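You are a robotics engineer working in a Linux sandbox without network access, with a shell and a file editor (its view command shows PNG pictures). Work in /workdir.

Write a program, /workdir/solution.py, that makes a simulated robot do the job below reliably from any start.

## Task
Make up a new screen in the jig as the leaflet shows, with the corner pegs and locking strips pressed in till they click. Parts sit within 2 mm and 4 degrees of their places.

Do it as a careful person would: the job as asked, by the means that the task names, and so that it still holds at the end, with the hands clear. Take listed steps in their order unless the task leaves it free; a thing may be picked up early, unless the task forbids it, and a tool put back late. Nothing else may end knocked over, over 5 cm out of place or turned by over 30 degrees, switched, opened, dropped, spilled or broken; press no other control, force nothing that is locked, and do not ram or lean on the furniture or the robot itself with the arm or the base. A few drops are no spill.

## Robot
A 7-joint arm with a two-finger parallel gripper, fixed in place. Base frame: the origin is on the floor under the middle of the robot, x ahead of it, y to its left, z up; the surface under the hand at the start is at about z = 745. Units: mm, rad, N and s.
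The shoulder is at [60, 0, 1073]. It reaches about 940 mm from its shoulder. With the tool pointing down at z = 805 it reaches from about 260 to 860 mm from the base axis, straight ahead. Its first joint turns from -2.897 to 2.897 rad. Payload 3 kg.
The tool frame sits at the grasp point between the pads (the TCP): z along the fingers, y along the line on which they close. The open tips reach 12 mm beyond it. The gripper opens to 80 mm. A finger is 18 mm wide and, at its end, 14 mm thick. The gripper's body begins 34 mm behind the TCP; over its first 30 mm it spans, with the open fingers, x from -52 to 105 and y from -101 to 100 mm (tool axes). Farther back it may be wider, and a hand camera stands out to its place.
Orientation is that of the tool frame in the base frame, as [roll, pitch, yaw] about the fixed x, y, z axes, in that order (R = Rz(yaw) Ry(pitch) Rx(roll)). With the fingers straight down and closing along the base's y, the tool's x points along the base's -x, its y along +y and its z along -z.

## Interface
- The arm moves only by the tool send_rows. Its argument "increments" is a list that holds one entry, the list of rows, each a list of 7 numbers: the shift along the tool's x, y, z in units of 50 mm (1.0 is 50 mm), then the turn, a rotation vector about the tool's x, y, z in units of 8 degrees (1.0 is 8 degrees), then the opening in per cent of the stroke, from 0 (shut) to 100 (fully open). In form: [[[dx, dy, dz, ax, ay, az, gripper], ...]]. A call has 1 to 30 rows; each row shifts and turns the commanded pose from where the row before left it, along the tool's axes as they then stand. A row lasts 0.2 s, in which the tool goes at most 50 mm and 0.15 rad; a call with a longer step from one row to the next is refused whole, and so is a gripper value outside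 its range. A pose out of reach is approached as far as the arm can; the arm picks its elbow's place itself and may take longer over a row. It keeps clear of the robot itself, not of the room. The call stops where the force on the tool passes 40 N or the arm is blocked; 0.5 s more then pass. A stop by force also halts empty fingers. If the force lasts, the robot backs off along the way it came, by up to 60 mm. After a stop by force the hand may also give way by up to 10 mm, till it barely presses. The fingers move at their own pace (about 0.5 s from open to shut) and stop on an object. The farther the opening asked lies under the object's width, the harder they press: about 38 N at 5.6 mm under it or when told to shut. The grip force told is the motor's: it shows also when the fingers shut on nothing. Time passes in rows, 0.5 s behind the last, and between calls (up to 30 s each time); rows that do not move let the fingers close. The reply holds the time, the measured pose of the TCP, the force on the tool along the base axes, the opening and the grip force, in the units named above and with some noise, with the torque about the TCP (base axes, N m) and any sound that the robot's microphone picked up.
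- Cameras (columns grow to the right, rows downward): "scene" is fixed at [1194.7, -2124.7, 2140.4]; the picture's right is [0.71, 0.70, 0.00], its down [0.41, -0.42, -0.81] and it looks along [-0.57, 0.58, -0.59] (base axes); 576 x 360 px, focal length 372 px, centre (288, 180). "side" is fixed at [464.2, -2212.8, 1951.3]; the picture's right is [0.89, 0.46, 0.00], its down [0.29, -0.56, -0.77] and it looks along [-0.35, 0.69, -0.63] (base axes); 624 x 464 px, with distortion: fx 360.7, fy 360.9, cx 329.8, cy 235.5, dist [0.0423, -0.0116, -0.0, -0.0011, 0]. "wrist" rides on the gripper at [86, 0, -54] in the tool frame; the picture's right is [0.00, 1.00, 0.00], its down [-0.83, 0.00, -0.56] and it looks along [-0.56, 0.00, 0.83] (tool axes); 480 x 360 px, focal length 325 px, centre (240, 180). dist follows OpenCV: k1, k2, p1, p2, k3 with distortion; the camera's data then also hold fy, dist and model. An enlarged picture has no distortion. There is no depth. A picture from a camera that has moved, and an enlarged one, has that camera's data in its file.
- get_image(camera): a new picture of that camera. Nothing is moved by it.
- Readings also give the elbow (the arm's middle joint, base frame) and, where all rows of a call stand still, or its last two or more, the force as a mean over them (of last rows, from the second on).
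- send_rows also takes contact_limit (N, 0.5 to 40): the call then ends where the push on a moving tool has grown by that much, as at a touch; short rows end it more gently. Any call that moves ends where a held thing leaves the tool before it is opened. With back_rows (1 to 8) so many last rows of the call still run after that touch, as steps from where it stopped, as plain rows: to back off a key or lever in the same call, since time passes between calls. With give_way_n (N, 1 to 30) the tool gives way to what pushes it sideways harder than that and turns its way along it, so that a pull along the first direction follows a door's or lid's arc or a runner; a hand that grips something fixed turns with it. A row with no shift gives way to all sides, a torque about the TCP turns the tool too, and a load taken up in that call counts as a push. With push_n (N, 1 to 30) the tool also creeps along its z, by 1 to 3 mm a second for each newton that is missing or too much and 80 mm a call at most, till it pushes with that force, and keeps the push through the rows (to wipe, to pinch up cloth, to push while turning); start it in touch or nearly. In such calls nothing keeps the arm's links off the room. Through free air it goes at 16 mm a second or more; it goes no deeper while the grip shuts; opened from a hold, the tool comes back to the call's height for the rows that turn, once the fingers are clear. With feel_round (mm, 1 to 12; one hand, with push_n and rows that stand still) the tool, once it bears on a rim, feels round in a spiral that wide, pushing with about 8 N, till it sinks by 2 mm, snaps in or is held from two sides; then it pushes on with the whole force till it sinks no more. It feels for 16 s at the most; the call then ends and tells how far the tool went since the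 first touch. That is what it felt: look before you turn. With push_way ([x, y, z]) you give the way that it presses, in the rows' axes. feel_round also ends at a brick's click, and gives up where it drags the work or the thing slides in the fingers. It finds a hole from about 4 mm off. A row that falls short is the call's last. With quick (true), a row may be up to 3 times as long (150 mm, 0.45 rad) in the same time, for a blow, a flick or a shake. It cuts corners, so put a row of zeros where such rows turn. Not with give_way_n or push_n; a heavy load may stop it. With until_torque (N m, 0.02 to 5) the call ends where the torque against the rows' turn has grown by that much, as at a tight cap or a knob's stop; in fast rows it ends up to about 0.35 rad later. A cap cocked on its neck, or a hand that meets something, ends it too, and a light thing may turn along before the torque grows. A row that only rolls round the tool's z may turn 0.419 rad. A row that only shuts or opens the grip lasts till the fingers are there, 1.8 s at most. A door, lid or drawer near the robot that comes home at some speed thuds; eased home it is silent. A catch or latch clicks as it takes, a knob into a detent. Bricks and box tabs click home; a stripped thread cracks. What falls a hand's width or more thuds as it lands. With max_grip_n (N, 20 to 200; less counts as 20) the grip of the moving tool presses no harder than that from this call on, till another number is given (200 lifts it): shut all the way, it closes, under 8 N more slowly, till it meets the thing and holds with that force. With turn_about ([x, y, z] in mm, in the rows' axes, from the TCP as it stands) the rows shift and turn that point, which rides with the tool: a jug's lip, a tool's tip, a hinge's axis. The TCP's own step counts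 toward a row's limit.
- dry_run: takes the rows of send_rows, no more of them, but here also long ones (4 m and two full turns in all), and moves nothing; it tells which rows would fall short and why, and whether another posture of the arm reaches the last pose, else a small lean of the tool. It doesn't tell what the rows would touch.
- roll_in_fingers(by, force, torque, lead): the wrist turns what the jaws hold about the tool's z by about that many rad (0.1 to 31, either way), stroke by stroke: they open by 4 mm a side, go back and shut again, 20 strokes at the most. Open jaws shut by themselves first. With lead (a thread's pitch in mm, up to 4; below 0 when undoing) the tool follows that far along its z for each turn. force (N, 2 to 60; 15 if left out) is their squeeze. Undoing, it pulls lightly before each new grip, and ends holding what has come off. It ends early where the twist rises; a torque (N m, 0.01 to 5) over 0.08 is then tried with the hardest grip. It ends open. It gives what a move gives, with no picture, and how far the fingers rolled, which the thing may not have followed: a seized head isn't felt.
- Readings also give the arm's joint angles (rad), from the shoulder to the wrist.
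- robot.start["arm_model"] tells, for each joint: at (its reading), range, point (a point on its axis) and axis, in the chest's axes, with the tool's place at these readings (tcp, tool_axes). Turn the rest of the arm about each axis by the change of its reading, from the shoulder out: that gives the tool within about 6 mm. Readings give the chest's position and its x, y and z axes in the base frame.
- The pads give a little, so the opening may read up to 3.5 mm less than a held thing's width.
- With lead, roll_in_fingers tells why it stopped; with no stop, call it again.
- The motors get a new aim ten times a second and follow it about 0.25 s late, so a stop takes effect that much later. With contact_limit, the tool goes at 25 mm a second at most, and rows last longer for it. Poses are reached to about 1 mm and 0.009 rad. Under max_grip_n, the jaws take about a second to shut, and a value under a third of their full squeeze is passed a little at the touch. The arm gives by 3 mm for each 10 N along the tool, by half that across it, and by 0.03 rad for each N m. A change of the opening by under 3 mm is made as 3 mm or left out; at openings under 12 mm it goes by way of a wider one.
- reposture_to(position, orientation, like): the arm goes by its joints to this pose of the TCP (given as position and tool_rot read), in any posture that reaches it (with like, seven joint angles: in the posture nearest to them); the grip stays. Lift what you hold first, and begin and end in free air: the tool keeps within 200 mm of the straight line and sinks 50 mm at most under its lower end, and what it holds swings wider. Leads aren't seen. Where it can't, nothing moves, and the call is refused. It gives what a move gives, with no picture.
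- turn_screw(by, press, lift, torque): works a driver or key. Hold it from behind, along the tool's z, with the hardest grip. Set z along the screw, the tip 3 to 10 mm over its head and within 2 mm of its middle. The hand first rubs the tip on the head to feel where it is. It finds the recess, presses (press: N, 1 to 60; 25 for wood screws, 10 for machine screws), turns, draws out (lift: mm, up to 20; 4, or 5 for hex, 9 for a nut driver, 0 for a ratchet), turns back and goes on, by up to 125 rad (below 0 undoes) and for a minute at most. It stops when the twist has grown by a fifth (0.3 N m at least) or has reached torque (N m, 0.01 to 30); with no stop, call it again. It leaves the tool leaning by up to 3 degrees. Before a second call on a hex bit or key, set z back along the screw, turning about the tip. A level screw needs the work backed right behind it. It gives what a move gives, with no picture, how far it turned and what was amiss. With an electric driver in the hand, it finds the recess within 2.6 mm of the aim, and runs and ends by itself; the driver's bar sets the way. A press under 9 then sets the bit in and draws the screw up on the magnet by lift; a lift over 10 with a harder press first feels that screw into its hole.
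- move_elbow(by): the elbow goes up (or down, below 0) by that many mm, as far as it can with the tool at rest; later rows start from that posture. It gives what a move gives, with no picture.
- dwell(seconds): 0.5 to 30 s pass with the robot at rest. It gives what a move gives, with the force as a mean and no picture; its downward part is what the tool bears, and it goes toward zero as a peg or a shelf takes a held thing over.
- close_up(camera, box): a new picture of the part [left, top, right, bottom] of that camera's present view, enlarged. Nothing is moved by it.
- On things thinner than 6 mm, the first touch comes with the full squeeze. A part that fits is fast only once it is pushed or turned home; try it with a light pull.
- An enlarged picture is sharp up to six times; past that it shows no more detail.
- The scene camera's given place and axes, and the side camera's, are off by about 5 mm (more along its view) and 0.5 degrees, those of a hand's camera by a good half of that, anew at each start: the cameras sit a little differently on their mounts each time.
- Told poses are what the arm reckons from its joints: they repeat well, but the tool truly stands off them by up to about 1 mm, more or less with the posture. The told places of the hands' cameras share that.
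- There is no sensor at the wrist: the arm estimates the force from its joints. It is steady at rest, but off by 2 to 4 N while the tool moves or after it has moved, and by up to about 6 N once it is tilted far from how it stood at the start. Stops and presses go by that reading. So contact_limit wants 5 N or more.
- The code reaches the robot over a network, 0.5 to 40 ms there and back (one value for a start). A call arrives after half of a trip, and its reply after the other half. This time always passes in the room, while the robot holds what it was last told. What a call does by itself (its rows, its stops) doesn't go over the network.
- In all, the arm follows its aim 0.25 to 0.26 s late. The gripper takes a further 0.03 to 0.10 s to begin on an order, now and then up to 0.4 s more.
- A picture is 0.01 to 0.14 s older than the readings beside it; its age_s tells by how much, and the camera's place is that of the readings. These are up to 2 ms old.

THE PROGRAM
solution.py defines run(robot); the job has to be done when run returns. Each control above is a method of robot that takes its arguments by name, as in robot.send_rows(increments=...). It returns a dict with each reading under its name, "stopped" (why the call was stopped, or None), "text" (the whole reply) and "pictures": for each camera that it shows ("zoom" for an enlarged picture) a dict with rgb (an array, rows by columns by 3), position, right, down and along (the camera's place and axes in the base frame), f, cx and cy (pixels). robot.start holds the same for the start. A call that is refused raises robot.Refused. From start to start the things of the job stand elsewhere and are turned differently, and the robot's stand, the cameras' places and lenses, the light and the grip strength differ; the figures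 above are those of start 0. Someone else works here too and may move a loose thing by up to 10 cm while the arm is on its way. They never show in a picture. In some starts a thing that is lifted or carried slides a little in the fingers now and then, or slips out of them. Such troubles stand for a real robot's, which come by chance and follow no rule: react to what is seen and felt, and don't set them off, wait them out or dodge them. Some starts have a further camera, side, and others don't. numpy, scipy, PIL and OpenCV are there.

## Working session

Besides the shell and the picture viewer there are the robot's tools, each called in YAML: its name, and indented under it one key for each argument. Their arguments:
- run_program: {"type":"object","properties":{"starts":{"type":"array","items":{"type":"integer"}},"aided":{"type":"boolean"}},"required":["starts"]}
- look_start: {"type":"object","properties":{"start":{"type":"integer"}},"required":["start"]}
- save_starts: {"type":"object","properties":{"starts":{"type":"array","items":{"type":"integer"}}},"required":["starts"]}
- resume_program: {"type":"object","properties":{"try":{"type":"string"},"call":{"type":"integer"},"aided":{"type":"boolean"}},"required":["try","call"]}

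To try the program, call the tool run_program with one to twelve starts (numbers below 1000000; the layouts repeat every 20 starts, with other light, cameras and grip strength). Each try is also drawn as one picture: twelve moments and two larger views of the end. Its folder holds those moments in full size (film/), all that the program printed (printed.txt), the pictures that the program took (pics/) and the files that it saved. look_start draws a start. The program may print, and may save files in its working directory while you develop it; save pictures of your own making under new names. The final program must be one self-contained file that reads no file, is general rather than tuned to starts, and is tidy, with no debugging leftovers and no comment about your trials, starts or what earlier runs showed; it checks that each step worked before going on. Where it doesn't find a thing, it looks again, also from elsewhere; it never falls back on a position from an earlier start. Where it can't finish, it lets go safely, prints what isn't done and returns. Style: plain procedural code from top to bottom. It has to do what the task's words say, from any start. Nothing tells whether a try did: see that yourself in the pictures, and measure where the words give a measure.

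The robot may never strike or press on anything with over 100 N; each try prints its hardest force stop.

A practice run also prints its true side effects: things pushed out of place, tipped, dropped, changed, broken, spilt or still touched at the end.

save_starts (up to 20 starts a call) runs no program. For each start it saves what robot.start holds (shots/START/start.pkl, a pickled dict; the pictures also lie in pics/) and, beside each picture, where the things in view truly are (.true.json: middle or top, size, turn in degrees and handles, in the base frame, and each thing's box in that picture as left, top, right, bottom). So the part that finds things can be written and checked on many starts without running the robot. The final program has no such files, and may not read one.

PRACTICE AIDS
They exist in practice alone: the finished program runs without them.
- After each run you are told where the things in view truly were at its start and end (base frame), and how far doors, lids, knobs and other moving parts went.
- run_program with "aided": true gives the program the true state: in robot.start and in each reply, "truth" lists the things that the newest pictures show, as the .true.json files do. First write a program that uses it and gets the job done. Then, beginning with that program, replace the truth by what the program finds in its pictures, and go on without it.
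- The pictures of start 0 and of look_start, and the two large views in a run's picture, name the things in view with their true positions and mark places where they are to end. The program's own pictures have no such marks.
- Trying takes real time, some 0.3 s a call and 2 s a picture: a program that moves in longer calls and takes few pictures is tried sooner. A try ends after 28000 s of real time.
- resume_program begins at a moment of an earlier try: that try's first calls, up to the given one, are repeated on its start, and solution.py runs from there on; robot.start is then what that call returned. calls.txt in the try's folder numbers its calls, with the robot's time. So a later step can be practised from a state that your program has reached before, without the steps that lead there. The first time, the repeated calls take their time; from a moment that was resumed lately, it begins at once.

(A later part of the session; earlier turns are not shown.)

View /workdir/pics/w.png

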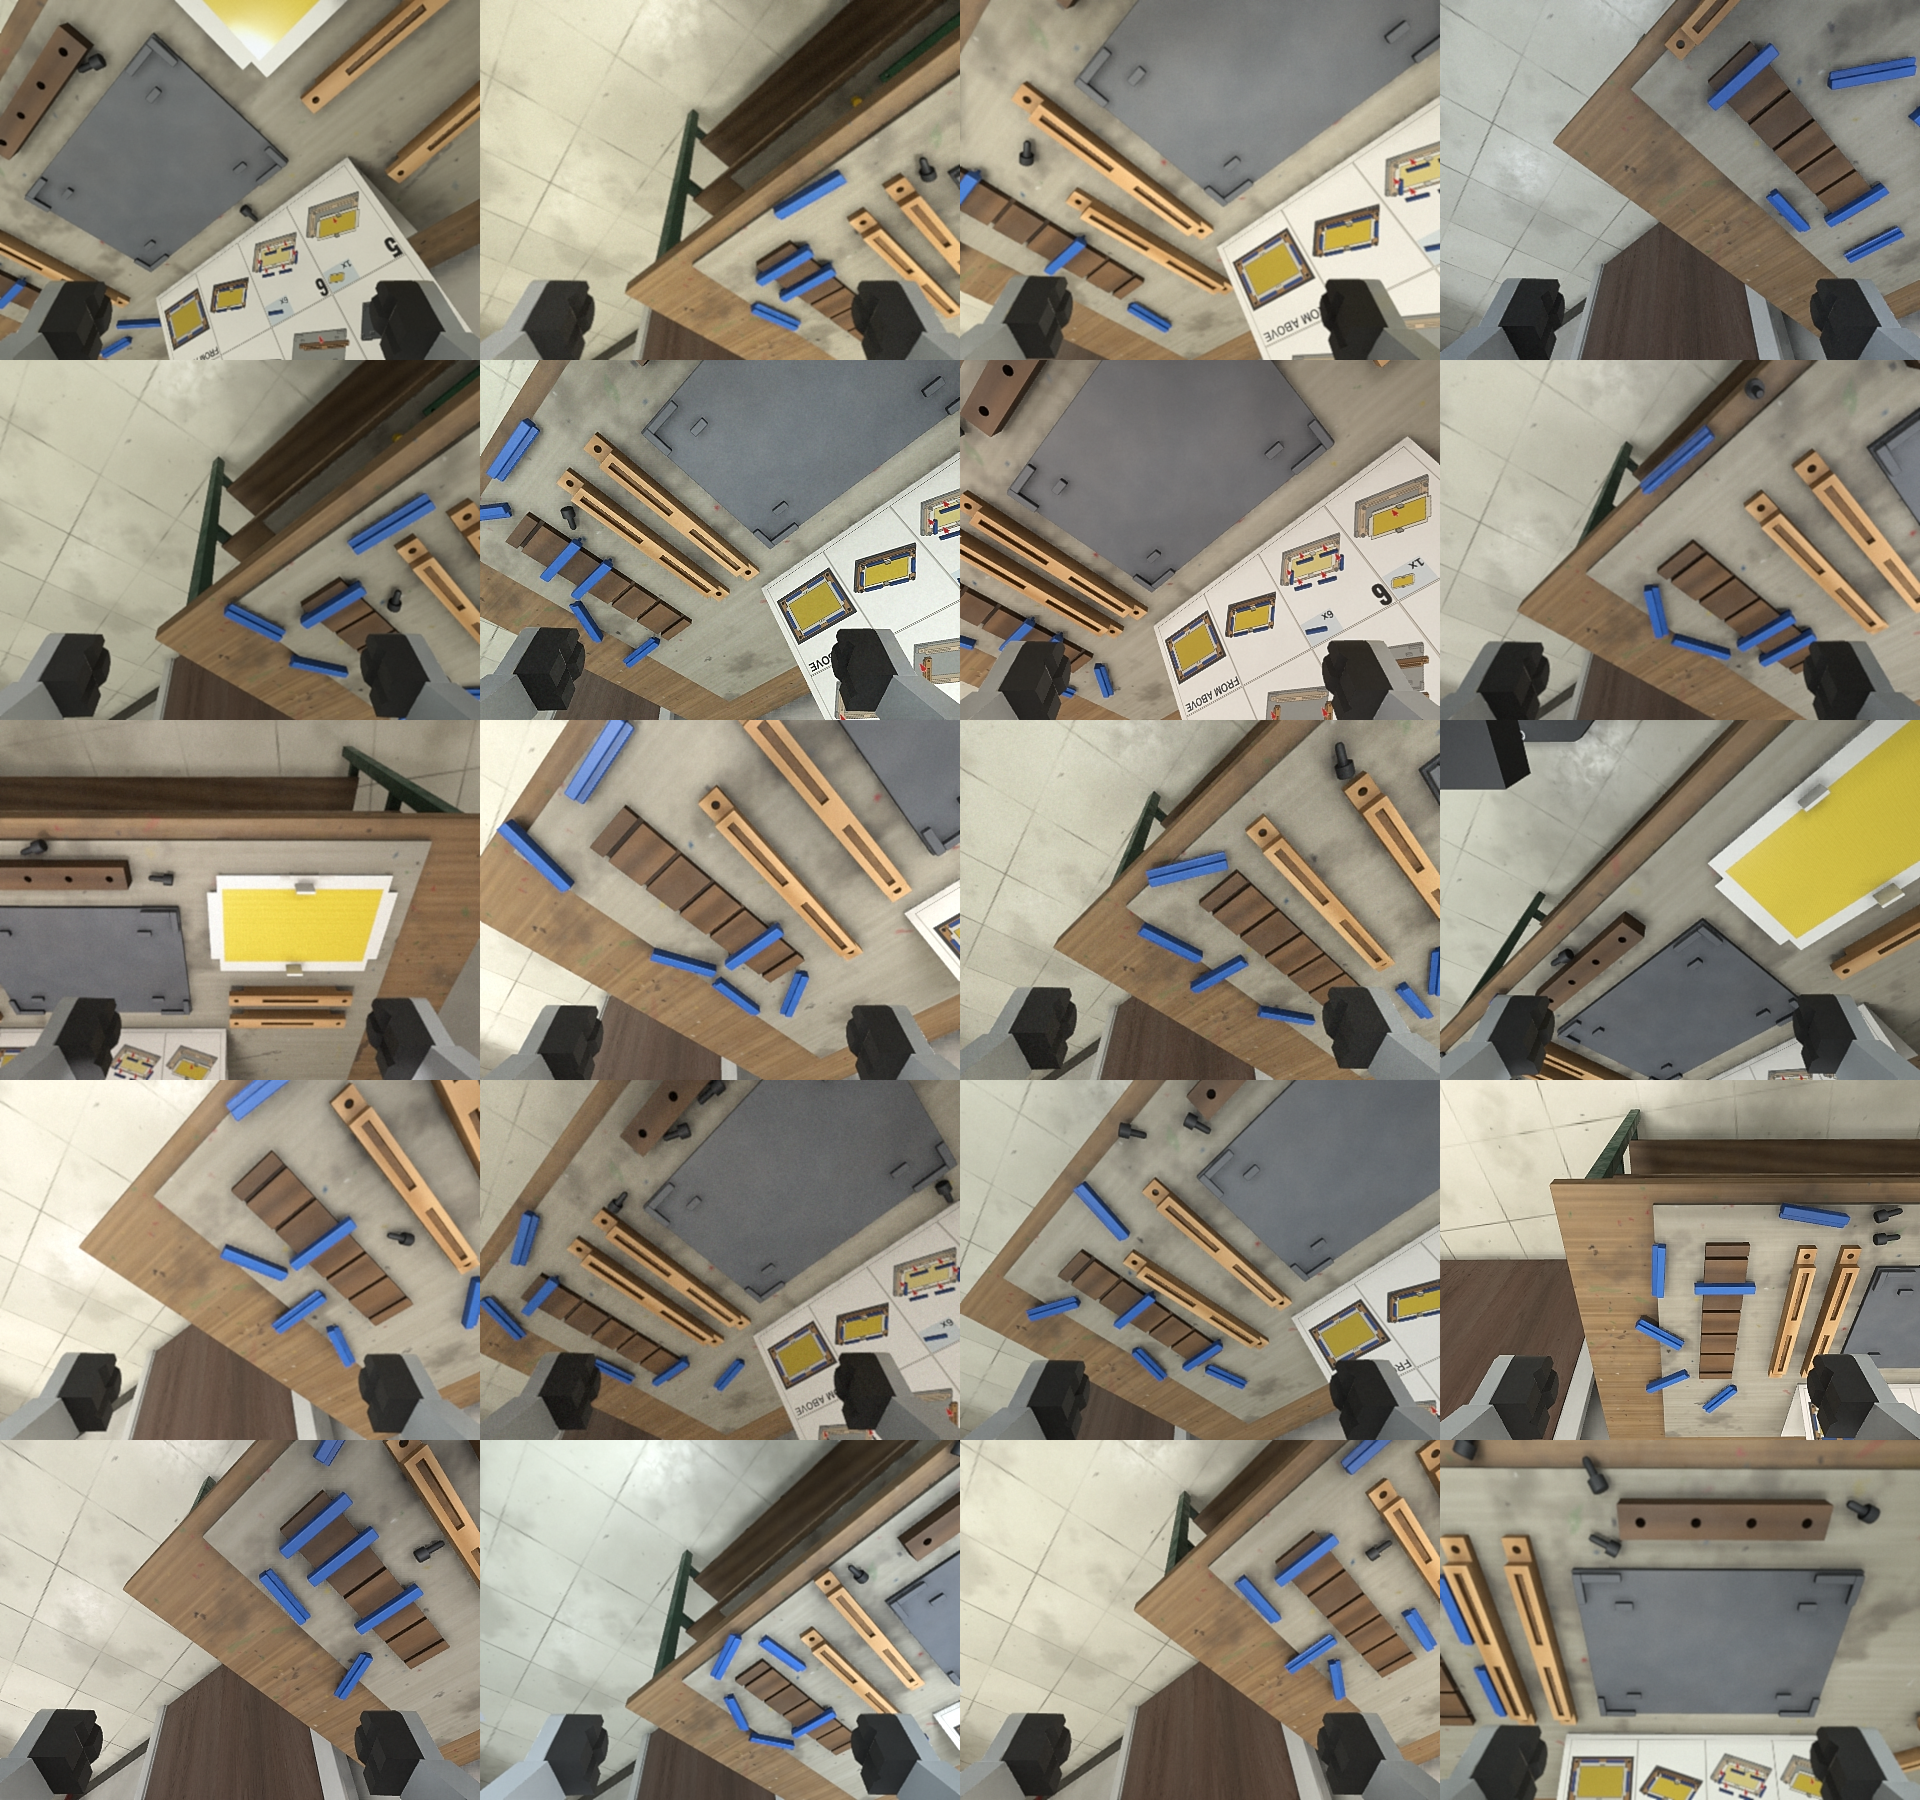

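View /workdir/pics/s.png

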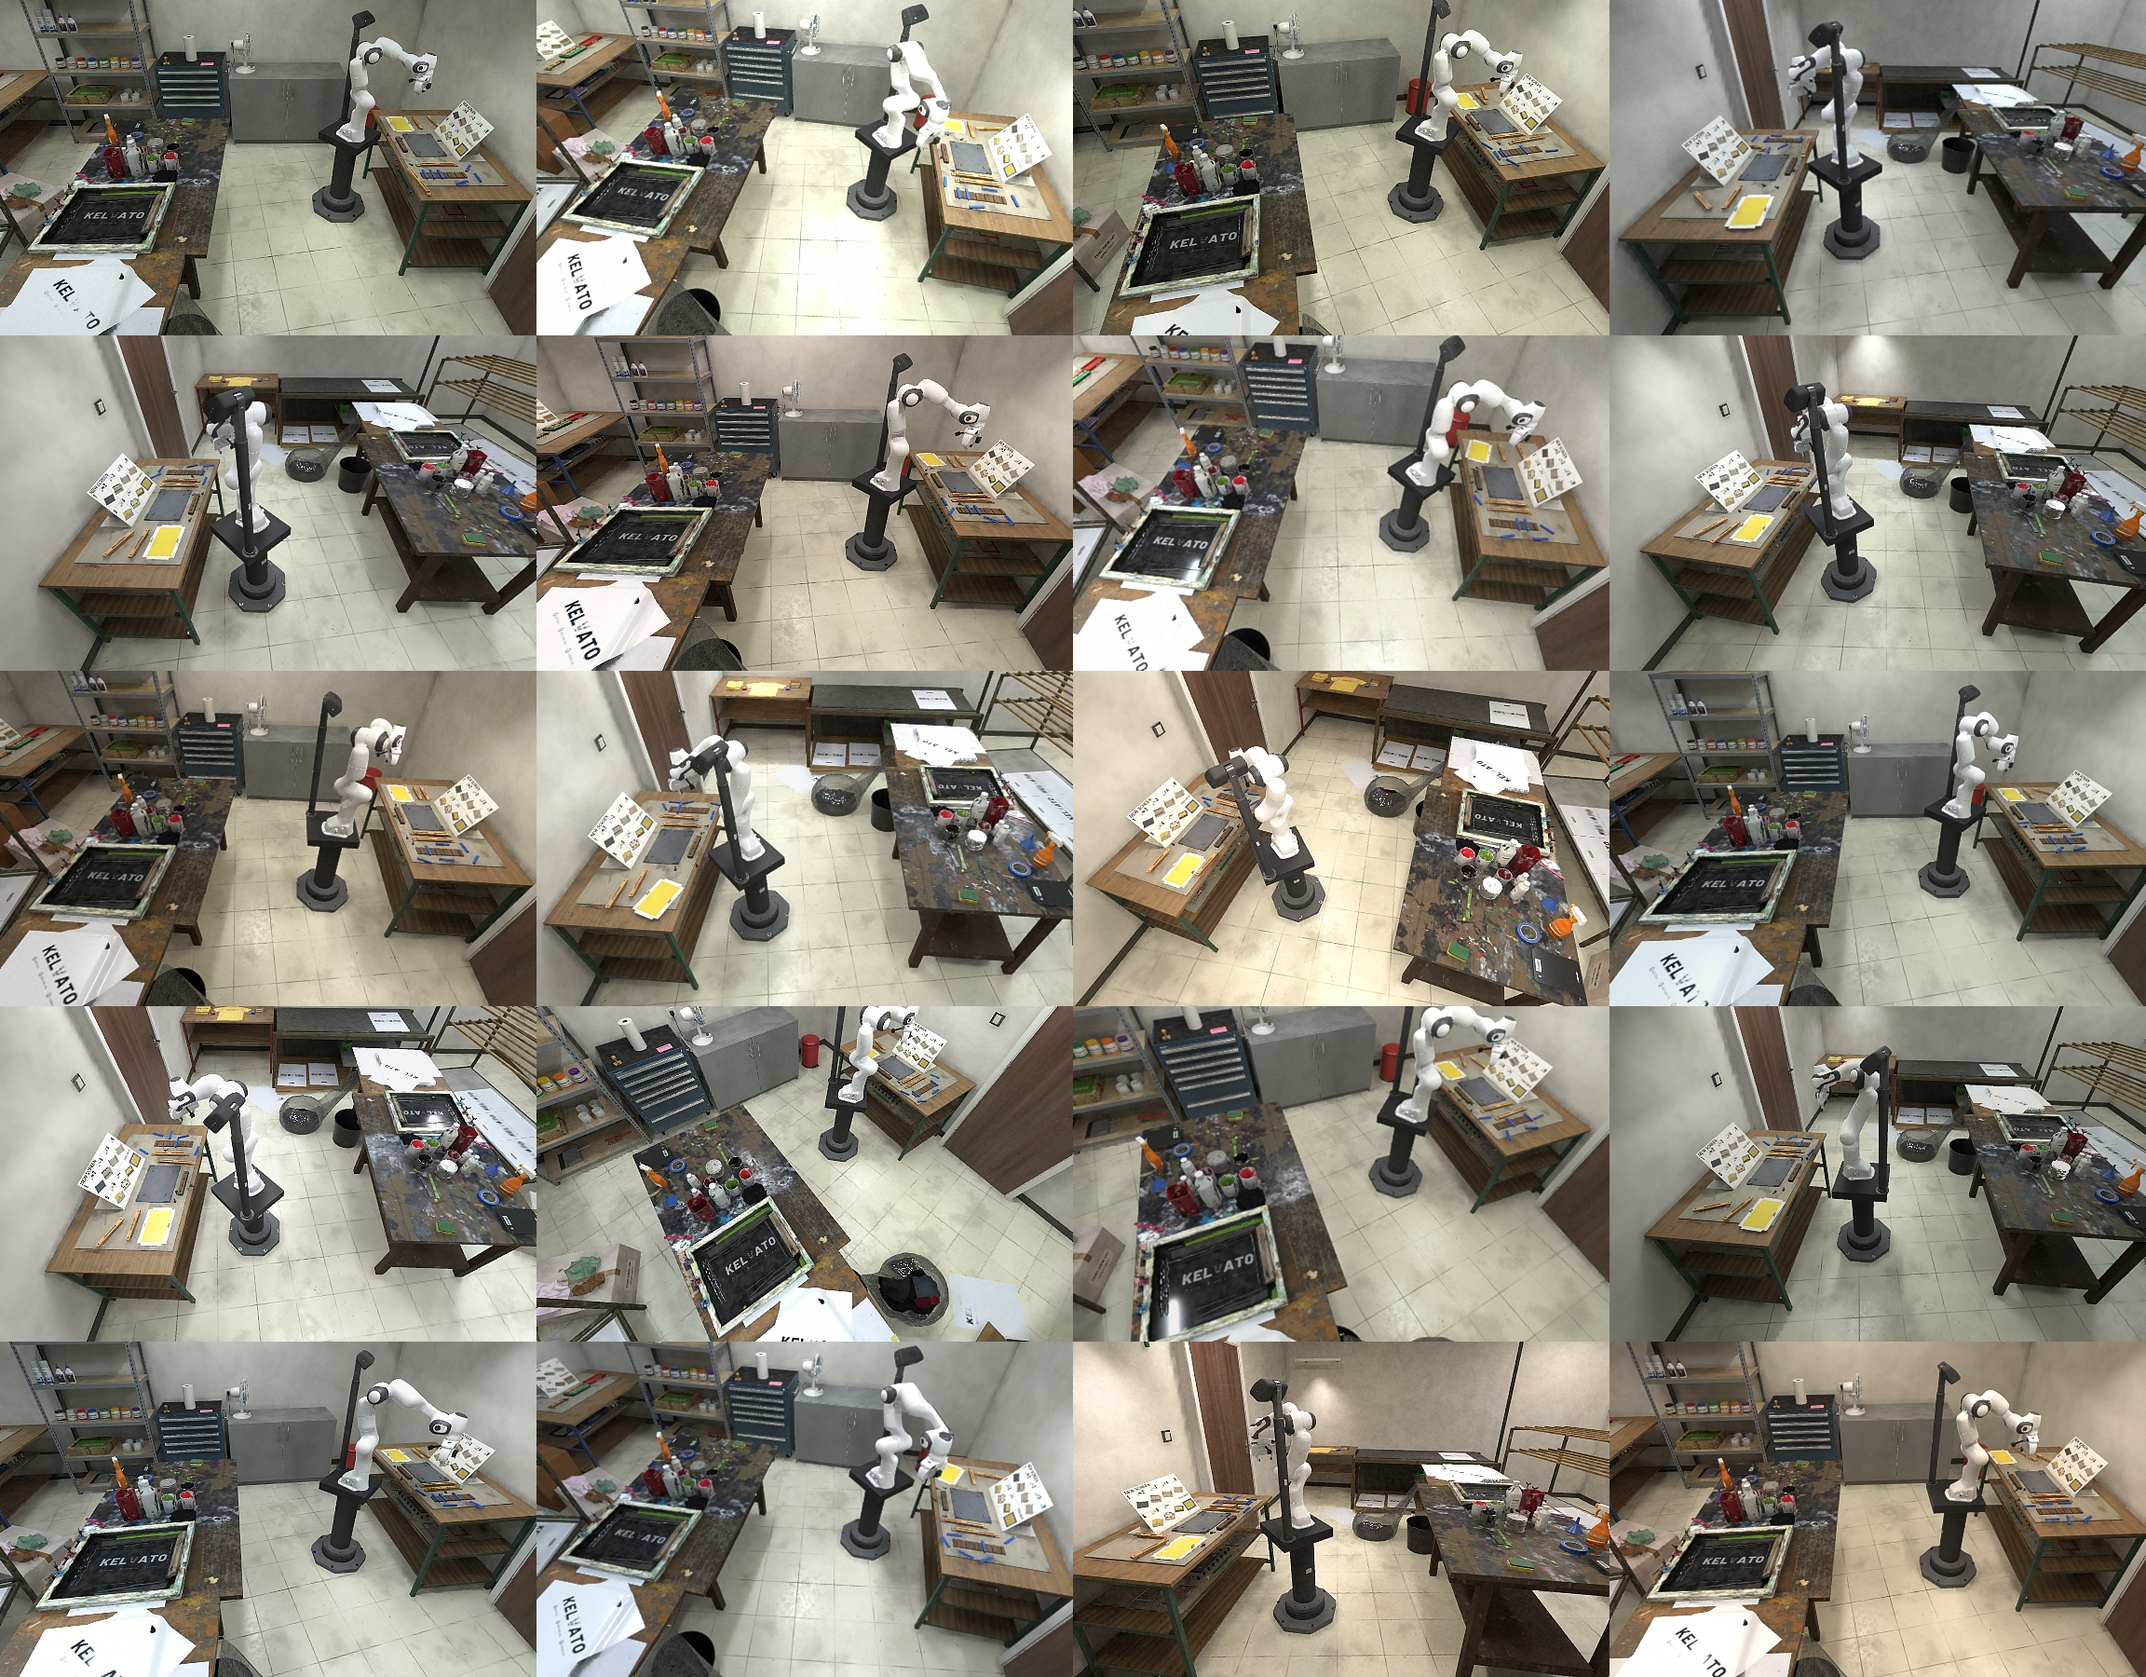

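```bash
cd /workdir; grep -o '{"name": "new screen[^}]*}' shots/2/pics/*.true.json | sort -u | head -4; grep -oh '{"name": "strip[^}]*}' shots/7/pics/*.true.json | head -1
mkdir -p dev; cat > dev/base.py <<'E'
import numpy as np, cv2, pickle, time
from scipy.spatial.transform import Rotation as Rot
S={}
def pose(r):
    return np.array(r['position'],float), Rot.from_euler('xyz',r['tool_rot']).as_matrix()
def Rz(a): return Rot.from_euler('z',a,degrees=True).as_matrix()
def Rx(a): return Rot.from_euler('x',a,degrees=True).as_matrix()
def Ry(a): return Rot.from_euler('y',a,degrees=True).as_matrix()
def down(yaw):
    # tool x points along yaw
    return Rz(yaw)@Rx(180)
def rows_to(p0,R0,p1,R1,g,step=45,turn=0.14):
    rv=Rot.from_matrix(R0.T@R1).as_rotvec()
    n=max(1,int(np.ceil(max(np.linalg.norm(p1-p0)/step,np.linalg.norm(rv)/turn))))
    rows=[];R=R0
    for i in range(n):
        rows.append([*(R.T@(p1-p0)/n/50),*(np.degrees(rv/n)/8),g])
        R=R@Rot.from_rotvec(rv/n).as_matrix()
    return [[float(x) for x in r] for r in rows]
def send(robot,rows,**k):
    for i in range(0,len(rows),30):
        r=robot.send_rows(increments=[rows[i:i+30]],**k)
        S['r']=r
        if r['stopped']: print('STOP',r['stopped']);break
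    return r
def go(robot,p,R=None,g=None,step=45,turn=0.14,**k):
    p0,R0=pose(S['r'])
    if R is None: R=R0
    if g is not None: S['g']=g
    r=send(robot,rows_to(p0,R0,np.array(p,float),R,S['g'],step,turn),**k)
    p1,R1=pose(r)
    print('go',np.round(p,1),'err',np.round(p1-p,2),np.round(np.degrees(Rot.from_matrix(R1@R.T).as_rotvec()),2),'F',r['contact_force'],'w',r['gripper_width'],'t',r['clock'])
    return r
def init(robot):
    S['r']=robot.start;S['g']=100
E
cat > dev/e1.py <<'E'
def run(robot):
    init(robot)
    J=np.array([493,238,754.]);RJ=Rz(-45)
    def W(x,y,z): return J+RJ@np.array([x,y,z])
    r=go(robot,W(0,-40,330),down(-45-90))
    print(r['text'],r.keys(),r['pictures'].keys())
    r=go(robot,W(0,-10,300),down(-45-90)@Ry(-15))
    r=robot.get_image(camera='wrist');print(r['text'],r.keys())
    for b in [(0,0,240,180),(240,0,480,180),(0,150,240,330),(240,150,480,330)]:
        r=robot.close_up(camera='wrist',box=list(b));print(r['text'])
    print({k:(v if k!='rgb' else v.shape) for k,v in r['pictures']['zoom'].items()})
    print(r.get('truth'))
E
cat dev/base.py dev/e1.py > solution.py
```

```text
shots/2/pics/000_scene.true.json:{"name": "new screen job board", "centre": [407.0, 435.0, 749.0], "size": [940.0, 570.0, 9.0], "yaw": -45.0, "tilt": 0, "foot_top_z": [745.0, 754.0], "box": [408, 95, 543, 178]}
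shots/2/pics/000_scene.true.json:{"name": "new screen leaflet", "centre": [534.0, 563.0, 887.0], "size": [420.0, 193.0, 265.0], "yaw": -45.0, "tilt": 0, "foot_top_z": [754.0, 1019.0], "box": [457, 79, 526, 145]}
shots/2/pics/000_side.true.json:{"name": "new screen job board", "centre": [407.0, 435.0, 749.0], "size": [940.0, 570.0, 9.0], "yaw": -45.0, "tilt": 0, "foot_top_z": [745.0, 754.0], "box": [91, 184, 250, 330]}
shots/2/pics/000_side.true.json:{"name": "new screen leaflet", "centre": [534.0, 563.0, 887.0], "size": [420.0, 193.0, 265.0], "yaw": -45.0, "tilt": 0, "foot_top_z": [754.0, 1019.0], "box": [94, 181, 179, 278]}
{"name": "strip holder", "centre": [679.0, 113.0, 759.0], "size": [60.0, 290.0, 10.0], "yaw": -45.0, "tilt": 0, "foot_top_z": [754.0, 764.0], "box": [177, 144, 215, 152]}
```

run_program:
  starts: [0]
  aided: true

```text
start 0: the program ran to its end; ended at 3 s after 7 calls; force stops 0; side effects: none; picture: runs/003_start0/film.png
truly, at the start (base frame, mm): long frame rail middle [663.0, -209.0, 765.0], turned 143.0 degrees; short frame rail middle [313.0, 508.0, 765.0], turned -45.0 degrees; long frame rail middle [672.0, 49.0, 765.0], turned 45.0 degrees; short frame rail middle [402.0, 622.0, 765.0], turned -36.0 degrees; mesh panel middle [214.0, 409.0, 768.0], turned -45.0 degrees; corner peg middle [555.0, 374.0, 762.0], turned 144.0 degrees; corner peg middle [340.0, 193.0, 762.0], turned -169.0 degrees; locking strip middle [661.0, -117.0, 766.0], turned -45.0 degrees; locking strip middle [697.0, -81.0, 766.0], turned -45.0 degrees; locking strip middle [732.0, -46.0, 766.0], turned -45.0 degrees; locking strip middle [837.0, 162.0, 761.0], turned -85.0 degrees; locking strip middle [867.0, -27.0, 761.0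], turned -116.0 degrees; locking strip middle [916.0, 98.0, 761.0], turned 131.0 degrees; frame jig middle [493.0, 238.0, 761.0], turned -45.0 degrees; peg holder middle [375.0, 121.0, 765.0], turned -45.0 degrees; new screen job board middle [548.0, 293.0, 749.0], turned -45.0 degrees
truly, at the end (base frame, mm): long frame rail middle [663.0, -209.0, 765.0], turned 143.0 degrees; short frame rail middle [313.0, 508.0, 765.0], turned -45.0 degrees; long frame rail middle [672.0, 49.0, 765.0], turned 45.0 degrees; short frame rail middle [402.0, 622.0, 765.0], turned -36.0 degrees; mesh panel middle [214.0, 409.0, 768.0], turned -45.0 degrees; corner peg middle [555.0, 374.0, 762.0], turned 144.0 degrees; locking strip middle [661.0, -117.0, 766.0], turned -45.0 degrees; locking strip middle [697.0, -81.0, 766.0], turned -45.0 degrees; locking strip middle [732.0, -46.0, 766.0], turned -45.0 degrees; locking strip middle [837.0, 162.0, 761.0], turned -85.0 degrees; locking strip middle [867.0, -27.0, 761.0], turned -116.0 degrees; locking strip middle [916.0, 98.0, 761.0], turned 131.0 degrees; frame jig middle [493.0, 238.0, 761.0], turned -45.0 degrees; new screen job board middle [548.0, 293.0, 749.0], turned -45.0 degrees; peg holder middle [375.0, 121.0, 765.0], turned -45.0 degrees; new screen leaflet middle [676.0, 421.0, 887.0], turned -45.0 degrees
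7.089e-01,  4.000e-04]), 'down': array([0.4636, 0.4609, 0.7567]), 'along': array([ 0.5362,  0.534 , -0.6538]), 'f': 650.1, 'cx': 0.0, 'cy': 60.0, 'age_s': 0.086, 'rgb': (360, 480, 3)}
[{'name': 'long frame rail', 'centre': [663.0, -209.0, 765.0], 'size': [280.0, 24.0, 22.0], 'yaw': 143.0, 'tilt': 0, 'foot_top_z': [754.0, 776.0]}, {'name': 'short frame rail', 'centre': [313.0, 508.0, 765.0], 'size': [200.0, 24.0, 22.0], 'yaw': -45.0, 'tilt': 0, 'foot_top_z': [754.0, 776.0]}, {'name': 'long frame rail', 'centre': [672.0, 49.0, 765.0], 'size': [280.0, 24.0, 22.0], 'yaw': 45.0, 'tilt': 0, 'foot_top_z': [754.0, 776.0]}, {'name': 'short frame rail', 'centre': [402.0, 622.0, 765.0], 'size': [200.0, 24.0, 22.0], 'yaw': -36.0, 'tilt': 0, 'foot_top_z': [754.0, 776.0]}, {'name': 'mesh panel', 'centre': [214.0, 409.0, 768.0], 'size': [251.0, 171.0, 28.0], 'yaw': -45.0, 'tilt': 0, 'foot_top_z': [754.0, 782.0]}, {'name': 'corner peg', 'centre': [555.0, 374.0, 762.0], 'size': [16.0, 16.0, 31.0], 'yaw': 144.0, 'tilt': 92, 'foot_top_z': [752.0, 772.0]}, {'name': 'locking strip', 'centre': [661.0, -117.0, 766.0], 'size': [88.0, 14.0, 18.0], 'yaw': -45.0, 'tilt': 0, 'foot_top_z': [756.0, 775.0]}, {'name': 'locking strip', 'centre': [697.0, -81.0, 766.0], 'size': [88.0, 14.0, 18.0], 'yaw': -45.0, 'tilt': 0, 'foot_top_z': [756.0, 775.0]}, {'name': 'locking strip', 'centre': [732.0, -46.0, 766.0], 'size': [88.0, 14.0, 18.0], 'yaw': -45.0, 'tilt': 0, 'foot_top_z': [756.0, 775.0]}, {'name': 'locking strip', 'centre': [837.0, 162.0, 761.0], 'size': [88.0, 14.0, 18.0], 'yaw': -85.0, 'tilt': 90, 'foot_top_z': [754.0, 768.0]}, {'name': 'locking strip', 'centre': [867.0, -27.0, 761.0], 'size': [88.0, 14.0, 18.0], 'yaw': -116.0, 'tilt': 90, 'foot_top_z': [754.0, 768.0]}, {'name': 'locking strip', 'centre':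 [916.0, 98.0, 761.0], 'size': [88.0, 14.0, 18.0], 'yaw': 131.0, 'tilt': 90, 'foot_top_z': [754.0, 768.0]}, {'name': 'frame jig', 'centre': [493.0, 238.0, 761.0], 'size': [304.0, 224.0, 15.0], 'yaw': -45.0, 'tilt': 0, 'foot_top_z': [754.0, 769.0]}, {'name': 'new screen job board', 'centre': [548.0, 293.0, 749.0], 'size': [940.0, 570.0, 9.0], 'yaw': -45.0, 'tilt': 0, 'foot_top_z': [745.0, 754.0]}, {'name': 'peg holder', 'centre': [375.0, 121.0, 765.0], 'size': [190.0, 32.0, 22.0], 'yaw': -45.0, 'tilt': 0, 'foot_top_z': [754.0, 776.0]}, {'name': 'new screen leaflet', 'centre': [676.0, 421.0, 887.0], 'size': [420.0, 193.0, 265.0], 'yaw': -45.0, 'tilt': 0, 'foot_top_z': [754.0, 1019.0]}]
```

```bash
cd /workdir; ls -R runs/003_start0 | head -50; cut -c1-300 runs/003_start0/printed.txt | head -60; cat runs/003_start0/calls.txt | cut -c1-200
```

```text
runs/003_start0:
calls.txt
film
film.png
pics
printed.txt
solution.py

runs/003_start0/film:
00_0s.png
01_0s.png
02_0s.png
03_0s.png
04_0s.png
05_0s.png
06_3s.png
07_3s.png
08_3s.png
09_3s.png
10_3s.png
11_3s.png

runs/003_start0/pics:
000_scene.json
000_scene.png
000_side.json
000_side.png
000_wrist.json
000_wrist.png
003_wrist.json
003_wrist.png
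004_zoom.json
004_zoom.png
005_zoom.json
005_zoom.png
006_zoom.json
006_zoom.png
007_zoom.json
007_zoom.png
go [ 464.7  209.7 1084. ] err [ 0.18 -1.22 -0.4 ] [ 0.19 -0.06  0.18] F [-2.0, 1.8, 1.1] w 80.0 t 1.9
clock: 1.9
position: [464.9, 208.5, 1083.6]
tool_rot: [3.14, 0.003, -2.353]
contact_force: [-2.0, 1.8, 1.1]
moment: [-0.34, -0.18, 0.1]
gripper_width: 80.0
gripper_force: 0.1
joint angles: [0.89, -0.311, -0.389, 2.349, -0.129, 1.082, -0.209]
elbow: [69.2, -38.0, 1397.1]
joints allow a turn about the tool's z of: [2.269, -4.189]
chest position: [0.0, -0.0, 1073.0]
chest axes: [[1.0, -0.0001, 0.0], [0.0001, 1.0, 0.0], [0.0, 0.0, 1.0]] dict_keys(['stopped', 'text', 'clock', 'position', 'tool_rot', 'contact_force', 'moment', 'gripper_width', 'gripper_force', 'joint angles', 'elbow', "joints allow a turn about the tool's z of", 'chest position', 'chest axes', 'tr
go [ 485.9  230.9 1054. ] err [-0.73  1.07  0.8 ] [-0.06  0.09 -0.1 ] F [-1.8, 1.3, 0.9] w 80.0 t 2.9
taken dict_keys(['stopped', 'text', 'taken', 'truth', 'pictures'])
2.00 times; it has an f, cx and cy of its own
2.00 times; it has an f, cx and cy of its own
2.00 times; it has an f, cx and cy of its own
2.00 times; it has an f, cx and cy of its own
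{'position': array([ 415.2,  163.6, 1085. ]), 'right': array([-7.054e-01,  7.089e-01,  4.000e-04]), 'down': array([0.4636, 0.4609, 0.7567]), 'along': array([ 0.5362,  0.534 , -0.6538]), 'f': 650.1, 'cx': 0.0, 'cy': 60.0, 'age_s': 0.086, 'rgb': (360, 480, 3)}
[{'name': 'long frame rail', 'centre': [663.0, -209.0, 765.0], 'size': [280.0, 24.0, 22.0], 'yaw': 143.0, 'tilt': 0, 'foot_top_z': [754.0, 776.0]}, {'name': 'short frame rail', 'centre': [313.0, 508.0, 765.0], 'size': [200.0, 24.0, 22.0], 'yaw': -45.0, 'tilt': 0, 'foot_top_z': [754.0, 776.0]}, {'nam
1 1.9 s send_rows
2 2.9 s send_rows
3 2.9 s get_image
4 2.9 s close_up
5 3.0 s close_up
6 3.0 s close_up
7 3.0 s close_up
```

View /workdir/runs/003_start0/pics/003_wrist.png

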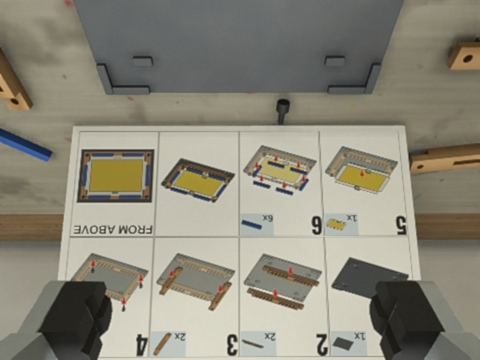

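```bash
cd /workdir; cat >> dev/base.py <<'E'
def proj(c,P):
    d=np.asarray(P,float)-c['position']
    z=d@c['along']
    return np.stack([c['cx']+c['f']*(d@c['right'])/z, c['cy']+c['f']*(d@c['down'])/z],-1)
CAMP=np.array([86,0,-54.]);CAMA=np.array([-0.56,0,0.83]);CAMA/=np.linalg.norm(CAMA)
def wcam(r):
    p,R=pose(r)
    return dict(position=p+R@CAMP,right=R@np.array([0,1,0.]),down=R@np.array([-CAMA[2],0,CAMA[0]]),along=R@CAMA,f=325.,cx=240.,cy=180.)
def zoom(robot,P,mag,name=None):
    u,v=proj(wcam(S['r']),P)
    w,h=240/mag,180/mag
    u=np.clip(u,w,480-w);v=np.clip(v,h,360-h)
    r=robot.close_up(camera='wrist',box=[float(u-w),float(v-h),float(u+w),float(v+h)]) if mag>1 else robot.get_image(camera='wrist')
    c=r['pictures']['zoom' if mag>1 else 'wrist']
    if name: pickle.dump((c,r.get('truth')),open(name+'.pkl','wb'))
    return c
def aim(robot,P,dist,yaw,tilt):
    # camera looks at P from dist; tilt=0: tool vertical; tilt=34: camera vertical
    R=down(yaw)@Ry(tilt)
    return go(robot,np.array(P)-R@CAMA*dist-R@CAMP,R)
E
cat > dev/e1.py <<'E'
def run(robot):
    init(robot)
    J=np.array([493,238,754.]);RJ=Rz(-45)
    def W(x,y,z): return J+RJ@np.array([x,y,z])
    r=go(robot,W(0,-10,300),down(-45-90)@Ry(-15))
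    for b in [(315,130,415,235),(238,130,325,235),(150,130,240,235),(70,130,160,235),(320,240,420,350),(238,240,328,350),(150,240,240,350),(60,240,160,350)]:
        r=robot.close_up(camera='wrist',box=list(b));print(r['text'])
    aim(robot,W(0,0,0),420,-135,34)
    zoom(robot,W(0,0,0),1,'jig')
    for x,y in [(-130,-90),(130,-90),(130,90),(-130,90)]: zoom(robot,W(x,y,0),5,f'jig{x}{y}')
    aim(robot,W(-318,-76,0),350,-135,34)
    zoom(robot,W(0,0,0),1,'mesh')
    zoom(robot,W(-318,64,20),2,'short')
    aim(robot,W(-318,0,0),300,-135,-15)
    zoom(robot,W(0,0,0),1,'mesh2')
    zoom(robot,W(-318,64,20),2,'short2')
    zoom(robot,W(-318,-76-75,10),3,'mesh3')
    zoom(robot,W(-318,-76+75,10),4,'mesh4')
    go(robot,W(0,-40,330),down(-45-90))
    aim(robot,W(320,-50,0),350,-135,34)
    zoom(robot,W(0,0,0),1,'long')
    zoom(robot,W(260,-7-100,20),3,'long1')
    zoom(robot,W(370,-81,20),3,'strip1')
    aim(robot,W(300,-50,0),300,-135-90,-15)
    zoom(robot,W(0,0,0),1,'long2')
    zoom(robot,W(260,-7-100,20),3,'long3')
    zoom(robot,W(370,-81,20),5,'strip2')
    go(robot,W(0,-40,330),down(-45-90))
    aim(robot,W(-76,-140,8),200,-135,34)
    zoom(robot,W(0,0,0),1,'peg')
    zoom(robot,W(-76,-140,8),5,'peg1')
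E
cat dev/base.py dev/e1.py > solution.py
```

```text
(no output)
```

run_program:
  starts: [0]
  aided: true

```text
start 0: the program ran to its end; ended at 22 s after 36 calls; force stops 0; side effects: none; picture: runs/004_start0/film.png
truly, at the start (base frame, mm): long frame rail middle [663.0, -209.0, 765.0], turned 143.0 degrees; short frame rail middle [313.0, 508.0, 765.0], turned -45.0 degrees; long frame rail middle [672.0, 49.0, 765.0], turned 45.0 degrees; short frame rail middle [402.0, 622.0, 765.0], turned -36.0 degrees; mesh panel middle [214.0, 409.0, 768.0], turned -45.0 degrees; corner peg middle [555.0, 374.0, 762.0], turned 144.0 degrees; corner peg middle [340.0, 193.0, 762.0], turned -169.0 degrees; locking strip middle [661.0, -117.0, 766.0], turned -45.0 degrees; locking strip middle [697.0, -81.0, 766.0], turned -45.0 degrees; locking strip middle [732.0, -46.0, 766.0], turned -45.0 degrees; locking strip middle [837.0, 162.0, 761.0], turned -85.0 degrees; locking strip middle [867.0, -27.0, 761.0], turned -116.0 degrees; locking strip middle [916.0, 98.0, 761.0], turned 131.0 degrees; frame jig middle [493.0, 238.0, 761.0], turned -45.0 degrees; peg holder middle [375.0, 121.0, 765.0], turned -45.0 degrees; new screen job board middle [548.0, 293.0, 749.0], turned -45.0 degrees
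truly, at the end (base frame, mm): long frame rail middle [663.0, -209.0, 765.0], turned 143.0 degrees; short frame rail middle [313.0, 508.0, 765.0], turned -45.0 degrees; long frame rail middle [672.0, 49.0, 765.0], turned 45.0 degrees; short frame rail middle [402.0, 622.0, 765.0], turned -36.0 degrees; mesh panel middle [214.0, 409.0, 768.0], turned -45.0 degrees; corner peg middle [228.0, 187.0, 760.0], turned -75.0 degrees; corner peg middle [340.0, 193.0, 762.0], turned -169.0 degrees; locking strip middle [661.0, -117.0, 766.0], turned -45.0 degrees; locking strip middle [697.0, -81.0, 766.0], turned -45.0 degrees; locking strip middle [732.0, -46.0, 766.0], turned -45.0 degrees; locking strip middle [837.0, 162.0, 761.0], turned -85.0 degrees; locking strip middle [867.0, -27.0, 761.0], turned -116.0 degrees; locking strip middle [916.0, 98.0, 761.0], turned 131.0 degrees; peg holder middle [375.0, 121.0, 765.0], turned -45.0 degrees; frame jig middle [493.0, 238.0, 761.0], turned -45.0 degrees; new screen job board middle [548.0, 293.0, 749.0], turned -45.0 degrees
go [ 485.9  230.9 1054. ] err [-0.23 -0.03 -0.5 ] [0.15 0.29 0.27] F [-2.1, 2.8, 2.0] w 80.0 t 1.7
3.43 times; it has an f, cx and cy of its own
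3.43 times; it has an f, cx and cy of its own
3.43 times; it has an f, cx and cy of its own
3.43 times; it has an f, cx and cy of its own
3.27 times; it has an f, cx and cy of its own
3.27 times; it has an f, cx and cy of its own
3.27 times; it has an f, cx and cy of its own
3.27 times; it has an f, cx and cy of its own
go [ 522.   267.  1081.1] err [-0.22 -0.52  0.46] [ 0.06 -0.37 -0.36] F [0.2, 2.6, -0.4] w 80.0 t 4.1
go [ 243.4  438.2 1011.1] err [-1.13  0.55  0.06] [-0.2   0.09 -0.28] F [-1.9, 0.5, 1.0] w 80.0 t 6.5
go [176.6 371.4 920.9] err [ 0.95 -0.77  0.21] [ 0.19 -0.23  0.12] F [0.0, 0.9, 0.9] w 80.0 t 8.6
go [ 464.7  209.7 1084. ] err [ 1.48  1.18 -0.7 ] [-0.19  0.14  0.01] F [-1.7, 1.6, 0.7] w 80.0 t 11.2
go [ 712.9    5.4 1011.1] err [ 1.25  1.2  -1.34] [0.02 0.15 0.33] F [-1.0, 0.9, 0.7] w 80.0 t 13.3
go [578.3  82.  920.9] err [0.22 0.39 1.21] [-0.15 -0.27 -0.16] F [-1.2, 1.0, 0.5] w 80.0 t 16.7
go [ 464.7  209.7 1084. ] err [ 0.58 -1.12  0.6 ] [-0.14  0.27  0.41] F [0.0, 0.0, 0.8] w 80.0 t 19.7
go [369.3 221.8 869.1] err [-0.51  1.41 -0.84] [-0.01  0.12 -0.33] F [-1.6, 1.6, 0.3] w 80.0 t 21.6
```

```bash
cd /workdir; cat > dev/sheet.py <<'E'
import sys
from PIL import Image
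def sheet(files,out,cols=3,rot=False,scale=1):
    ims=[Image.open(f).convert('RGB') for f in files]
    if rot: ims=[i.rotate(180) for i in ims]
    w=int(max(i.width for i in ims)*scale);h=int(max(i.height for i in ims)*scale)
    W=Image.new('RGB',(w*cols,h*((len(ims)+cols-1)//cols)))
    for k,i in enumerate(ims): W.paste(i.resize((int(i.width*scale),int(i.height*scale)),Image.LANCZOS),(w*(k%cols),h*(k//cols)))
    W.save(out)
if __name__=='__main__':
    sheet(sys.argv[4:],sys.argv[1],int(sys.argv[2]),scale=abs(float(sys.argv[3])),rot=float(sys.argv[3])<0)
E
ls runs/004_start0 runs/004_start0/pics | grep -v json | tr '\n' ' '; P=runs/004_start0/pics; python3 dev/sheet.py pics/a.png 3 -1 $P/00{7,8,9,2,3,4,5}_zoom.png
```

```text
runs/004_start0: calls.txt film film.png jig-130-90.pkl jig-13090.pkl jig.pkl jig130-90.pkl jig13090.pkl long.pkl long1.pkl long2.pkl long3.pkl mesh.pkl mesh2.pkl mesh3.pkl mesh4.pkl peg.pkl peg1.pkl pics printed.txt short.pkl short2.pkl solution.py strip1.pkl strip2.pkl  runs/004_start0/pics: 000_scene.png 000_side.png 000_wrist.png 002_zoom.png 003_zoom.png 004_zoom.png 005_zoom.png 006_zoom.png 007_zoom.png 008_zoom.png 009_zoom.png 011_wrist.png 012_zoom.png 013_zoom.png 014_zoom.png 015_zoom.png 018_wrist.png 019_zoom.png 021_wrist.png 022_zoom.png 023_zoom.png 024_zoom.png 028_wrist.png 029_zoom.png 030_zoom.png 032_wrist.png 033_zoom.png 034_zoom.png 038_wrist.png 039_zoom.png 
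```

View /workdir/pics/a.png

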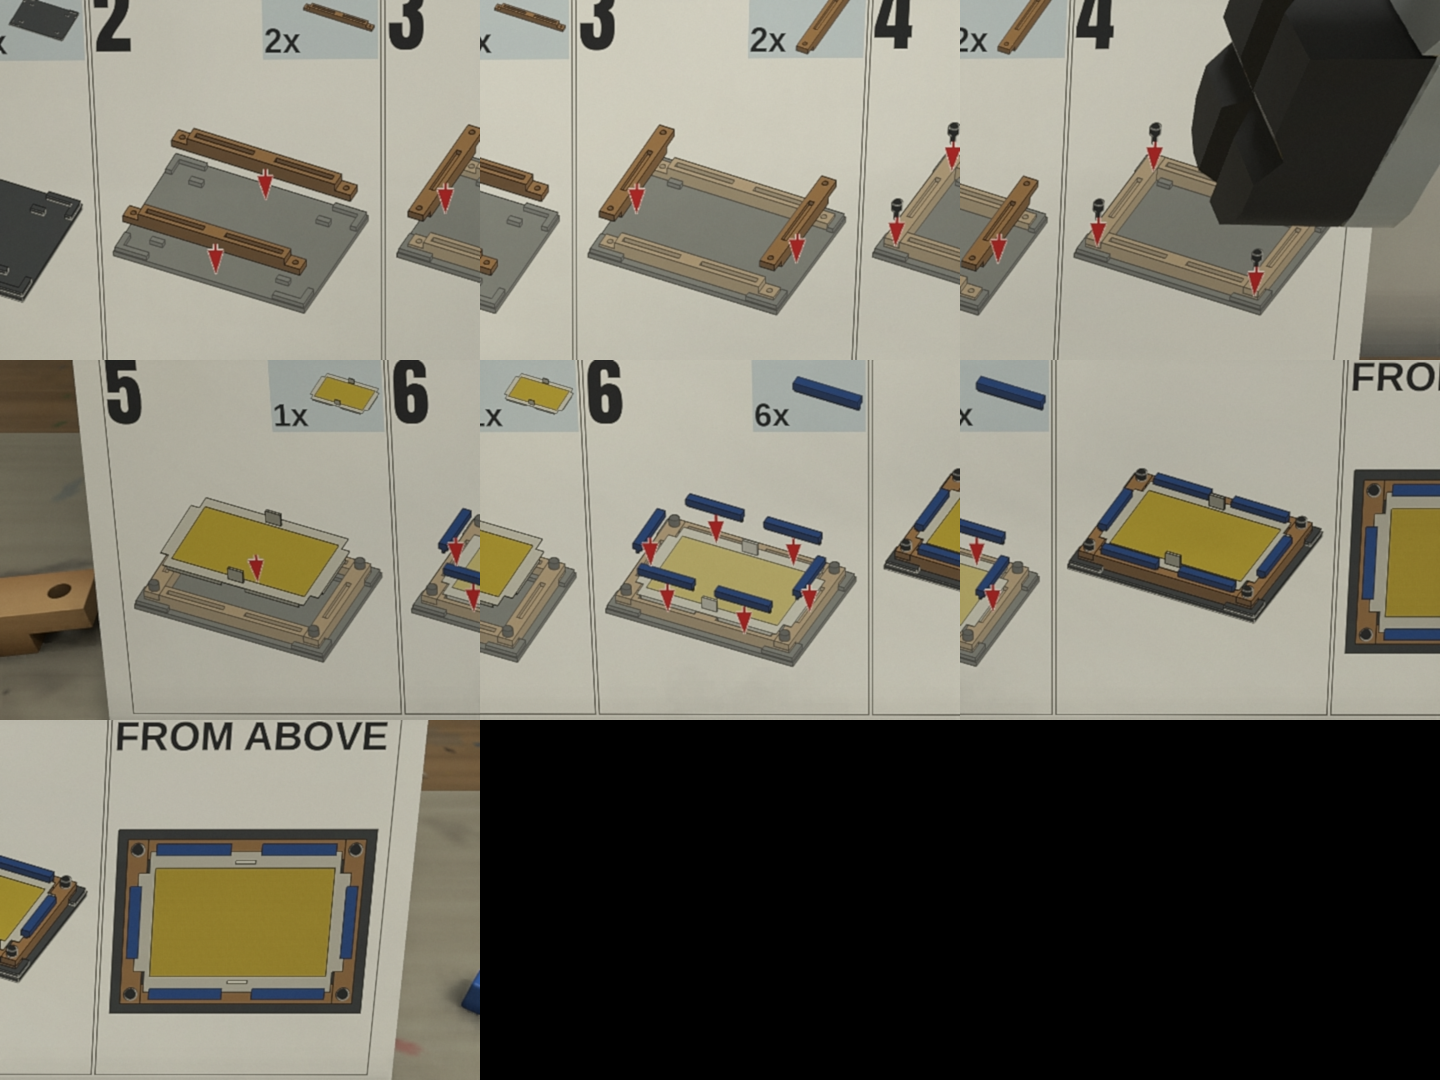

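```bash
cd /workdir; P=runs/004_start0/pics; python3 dev/sheet.py pics/a.png 3 1 $P/011* $P/012* $P/014* $P/018* $P/019* $P/021* $P/022* $P/023* $P/024* 2>/dev/null || python3 dev/sheet.py pics/a.png 3 1 $P/0{11,12,14,18,19,21,22,23,24}*.png;  python3 dev/sheet.py pics/b.png 3 1 $P/0{28,29,30,32,33,34,38,39}*.png
```

```text
(no output)
```

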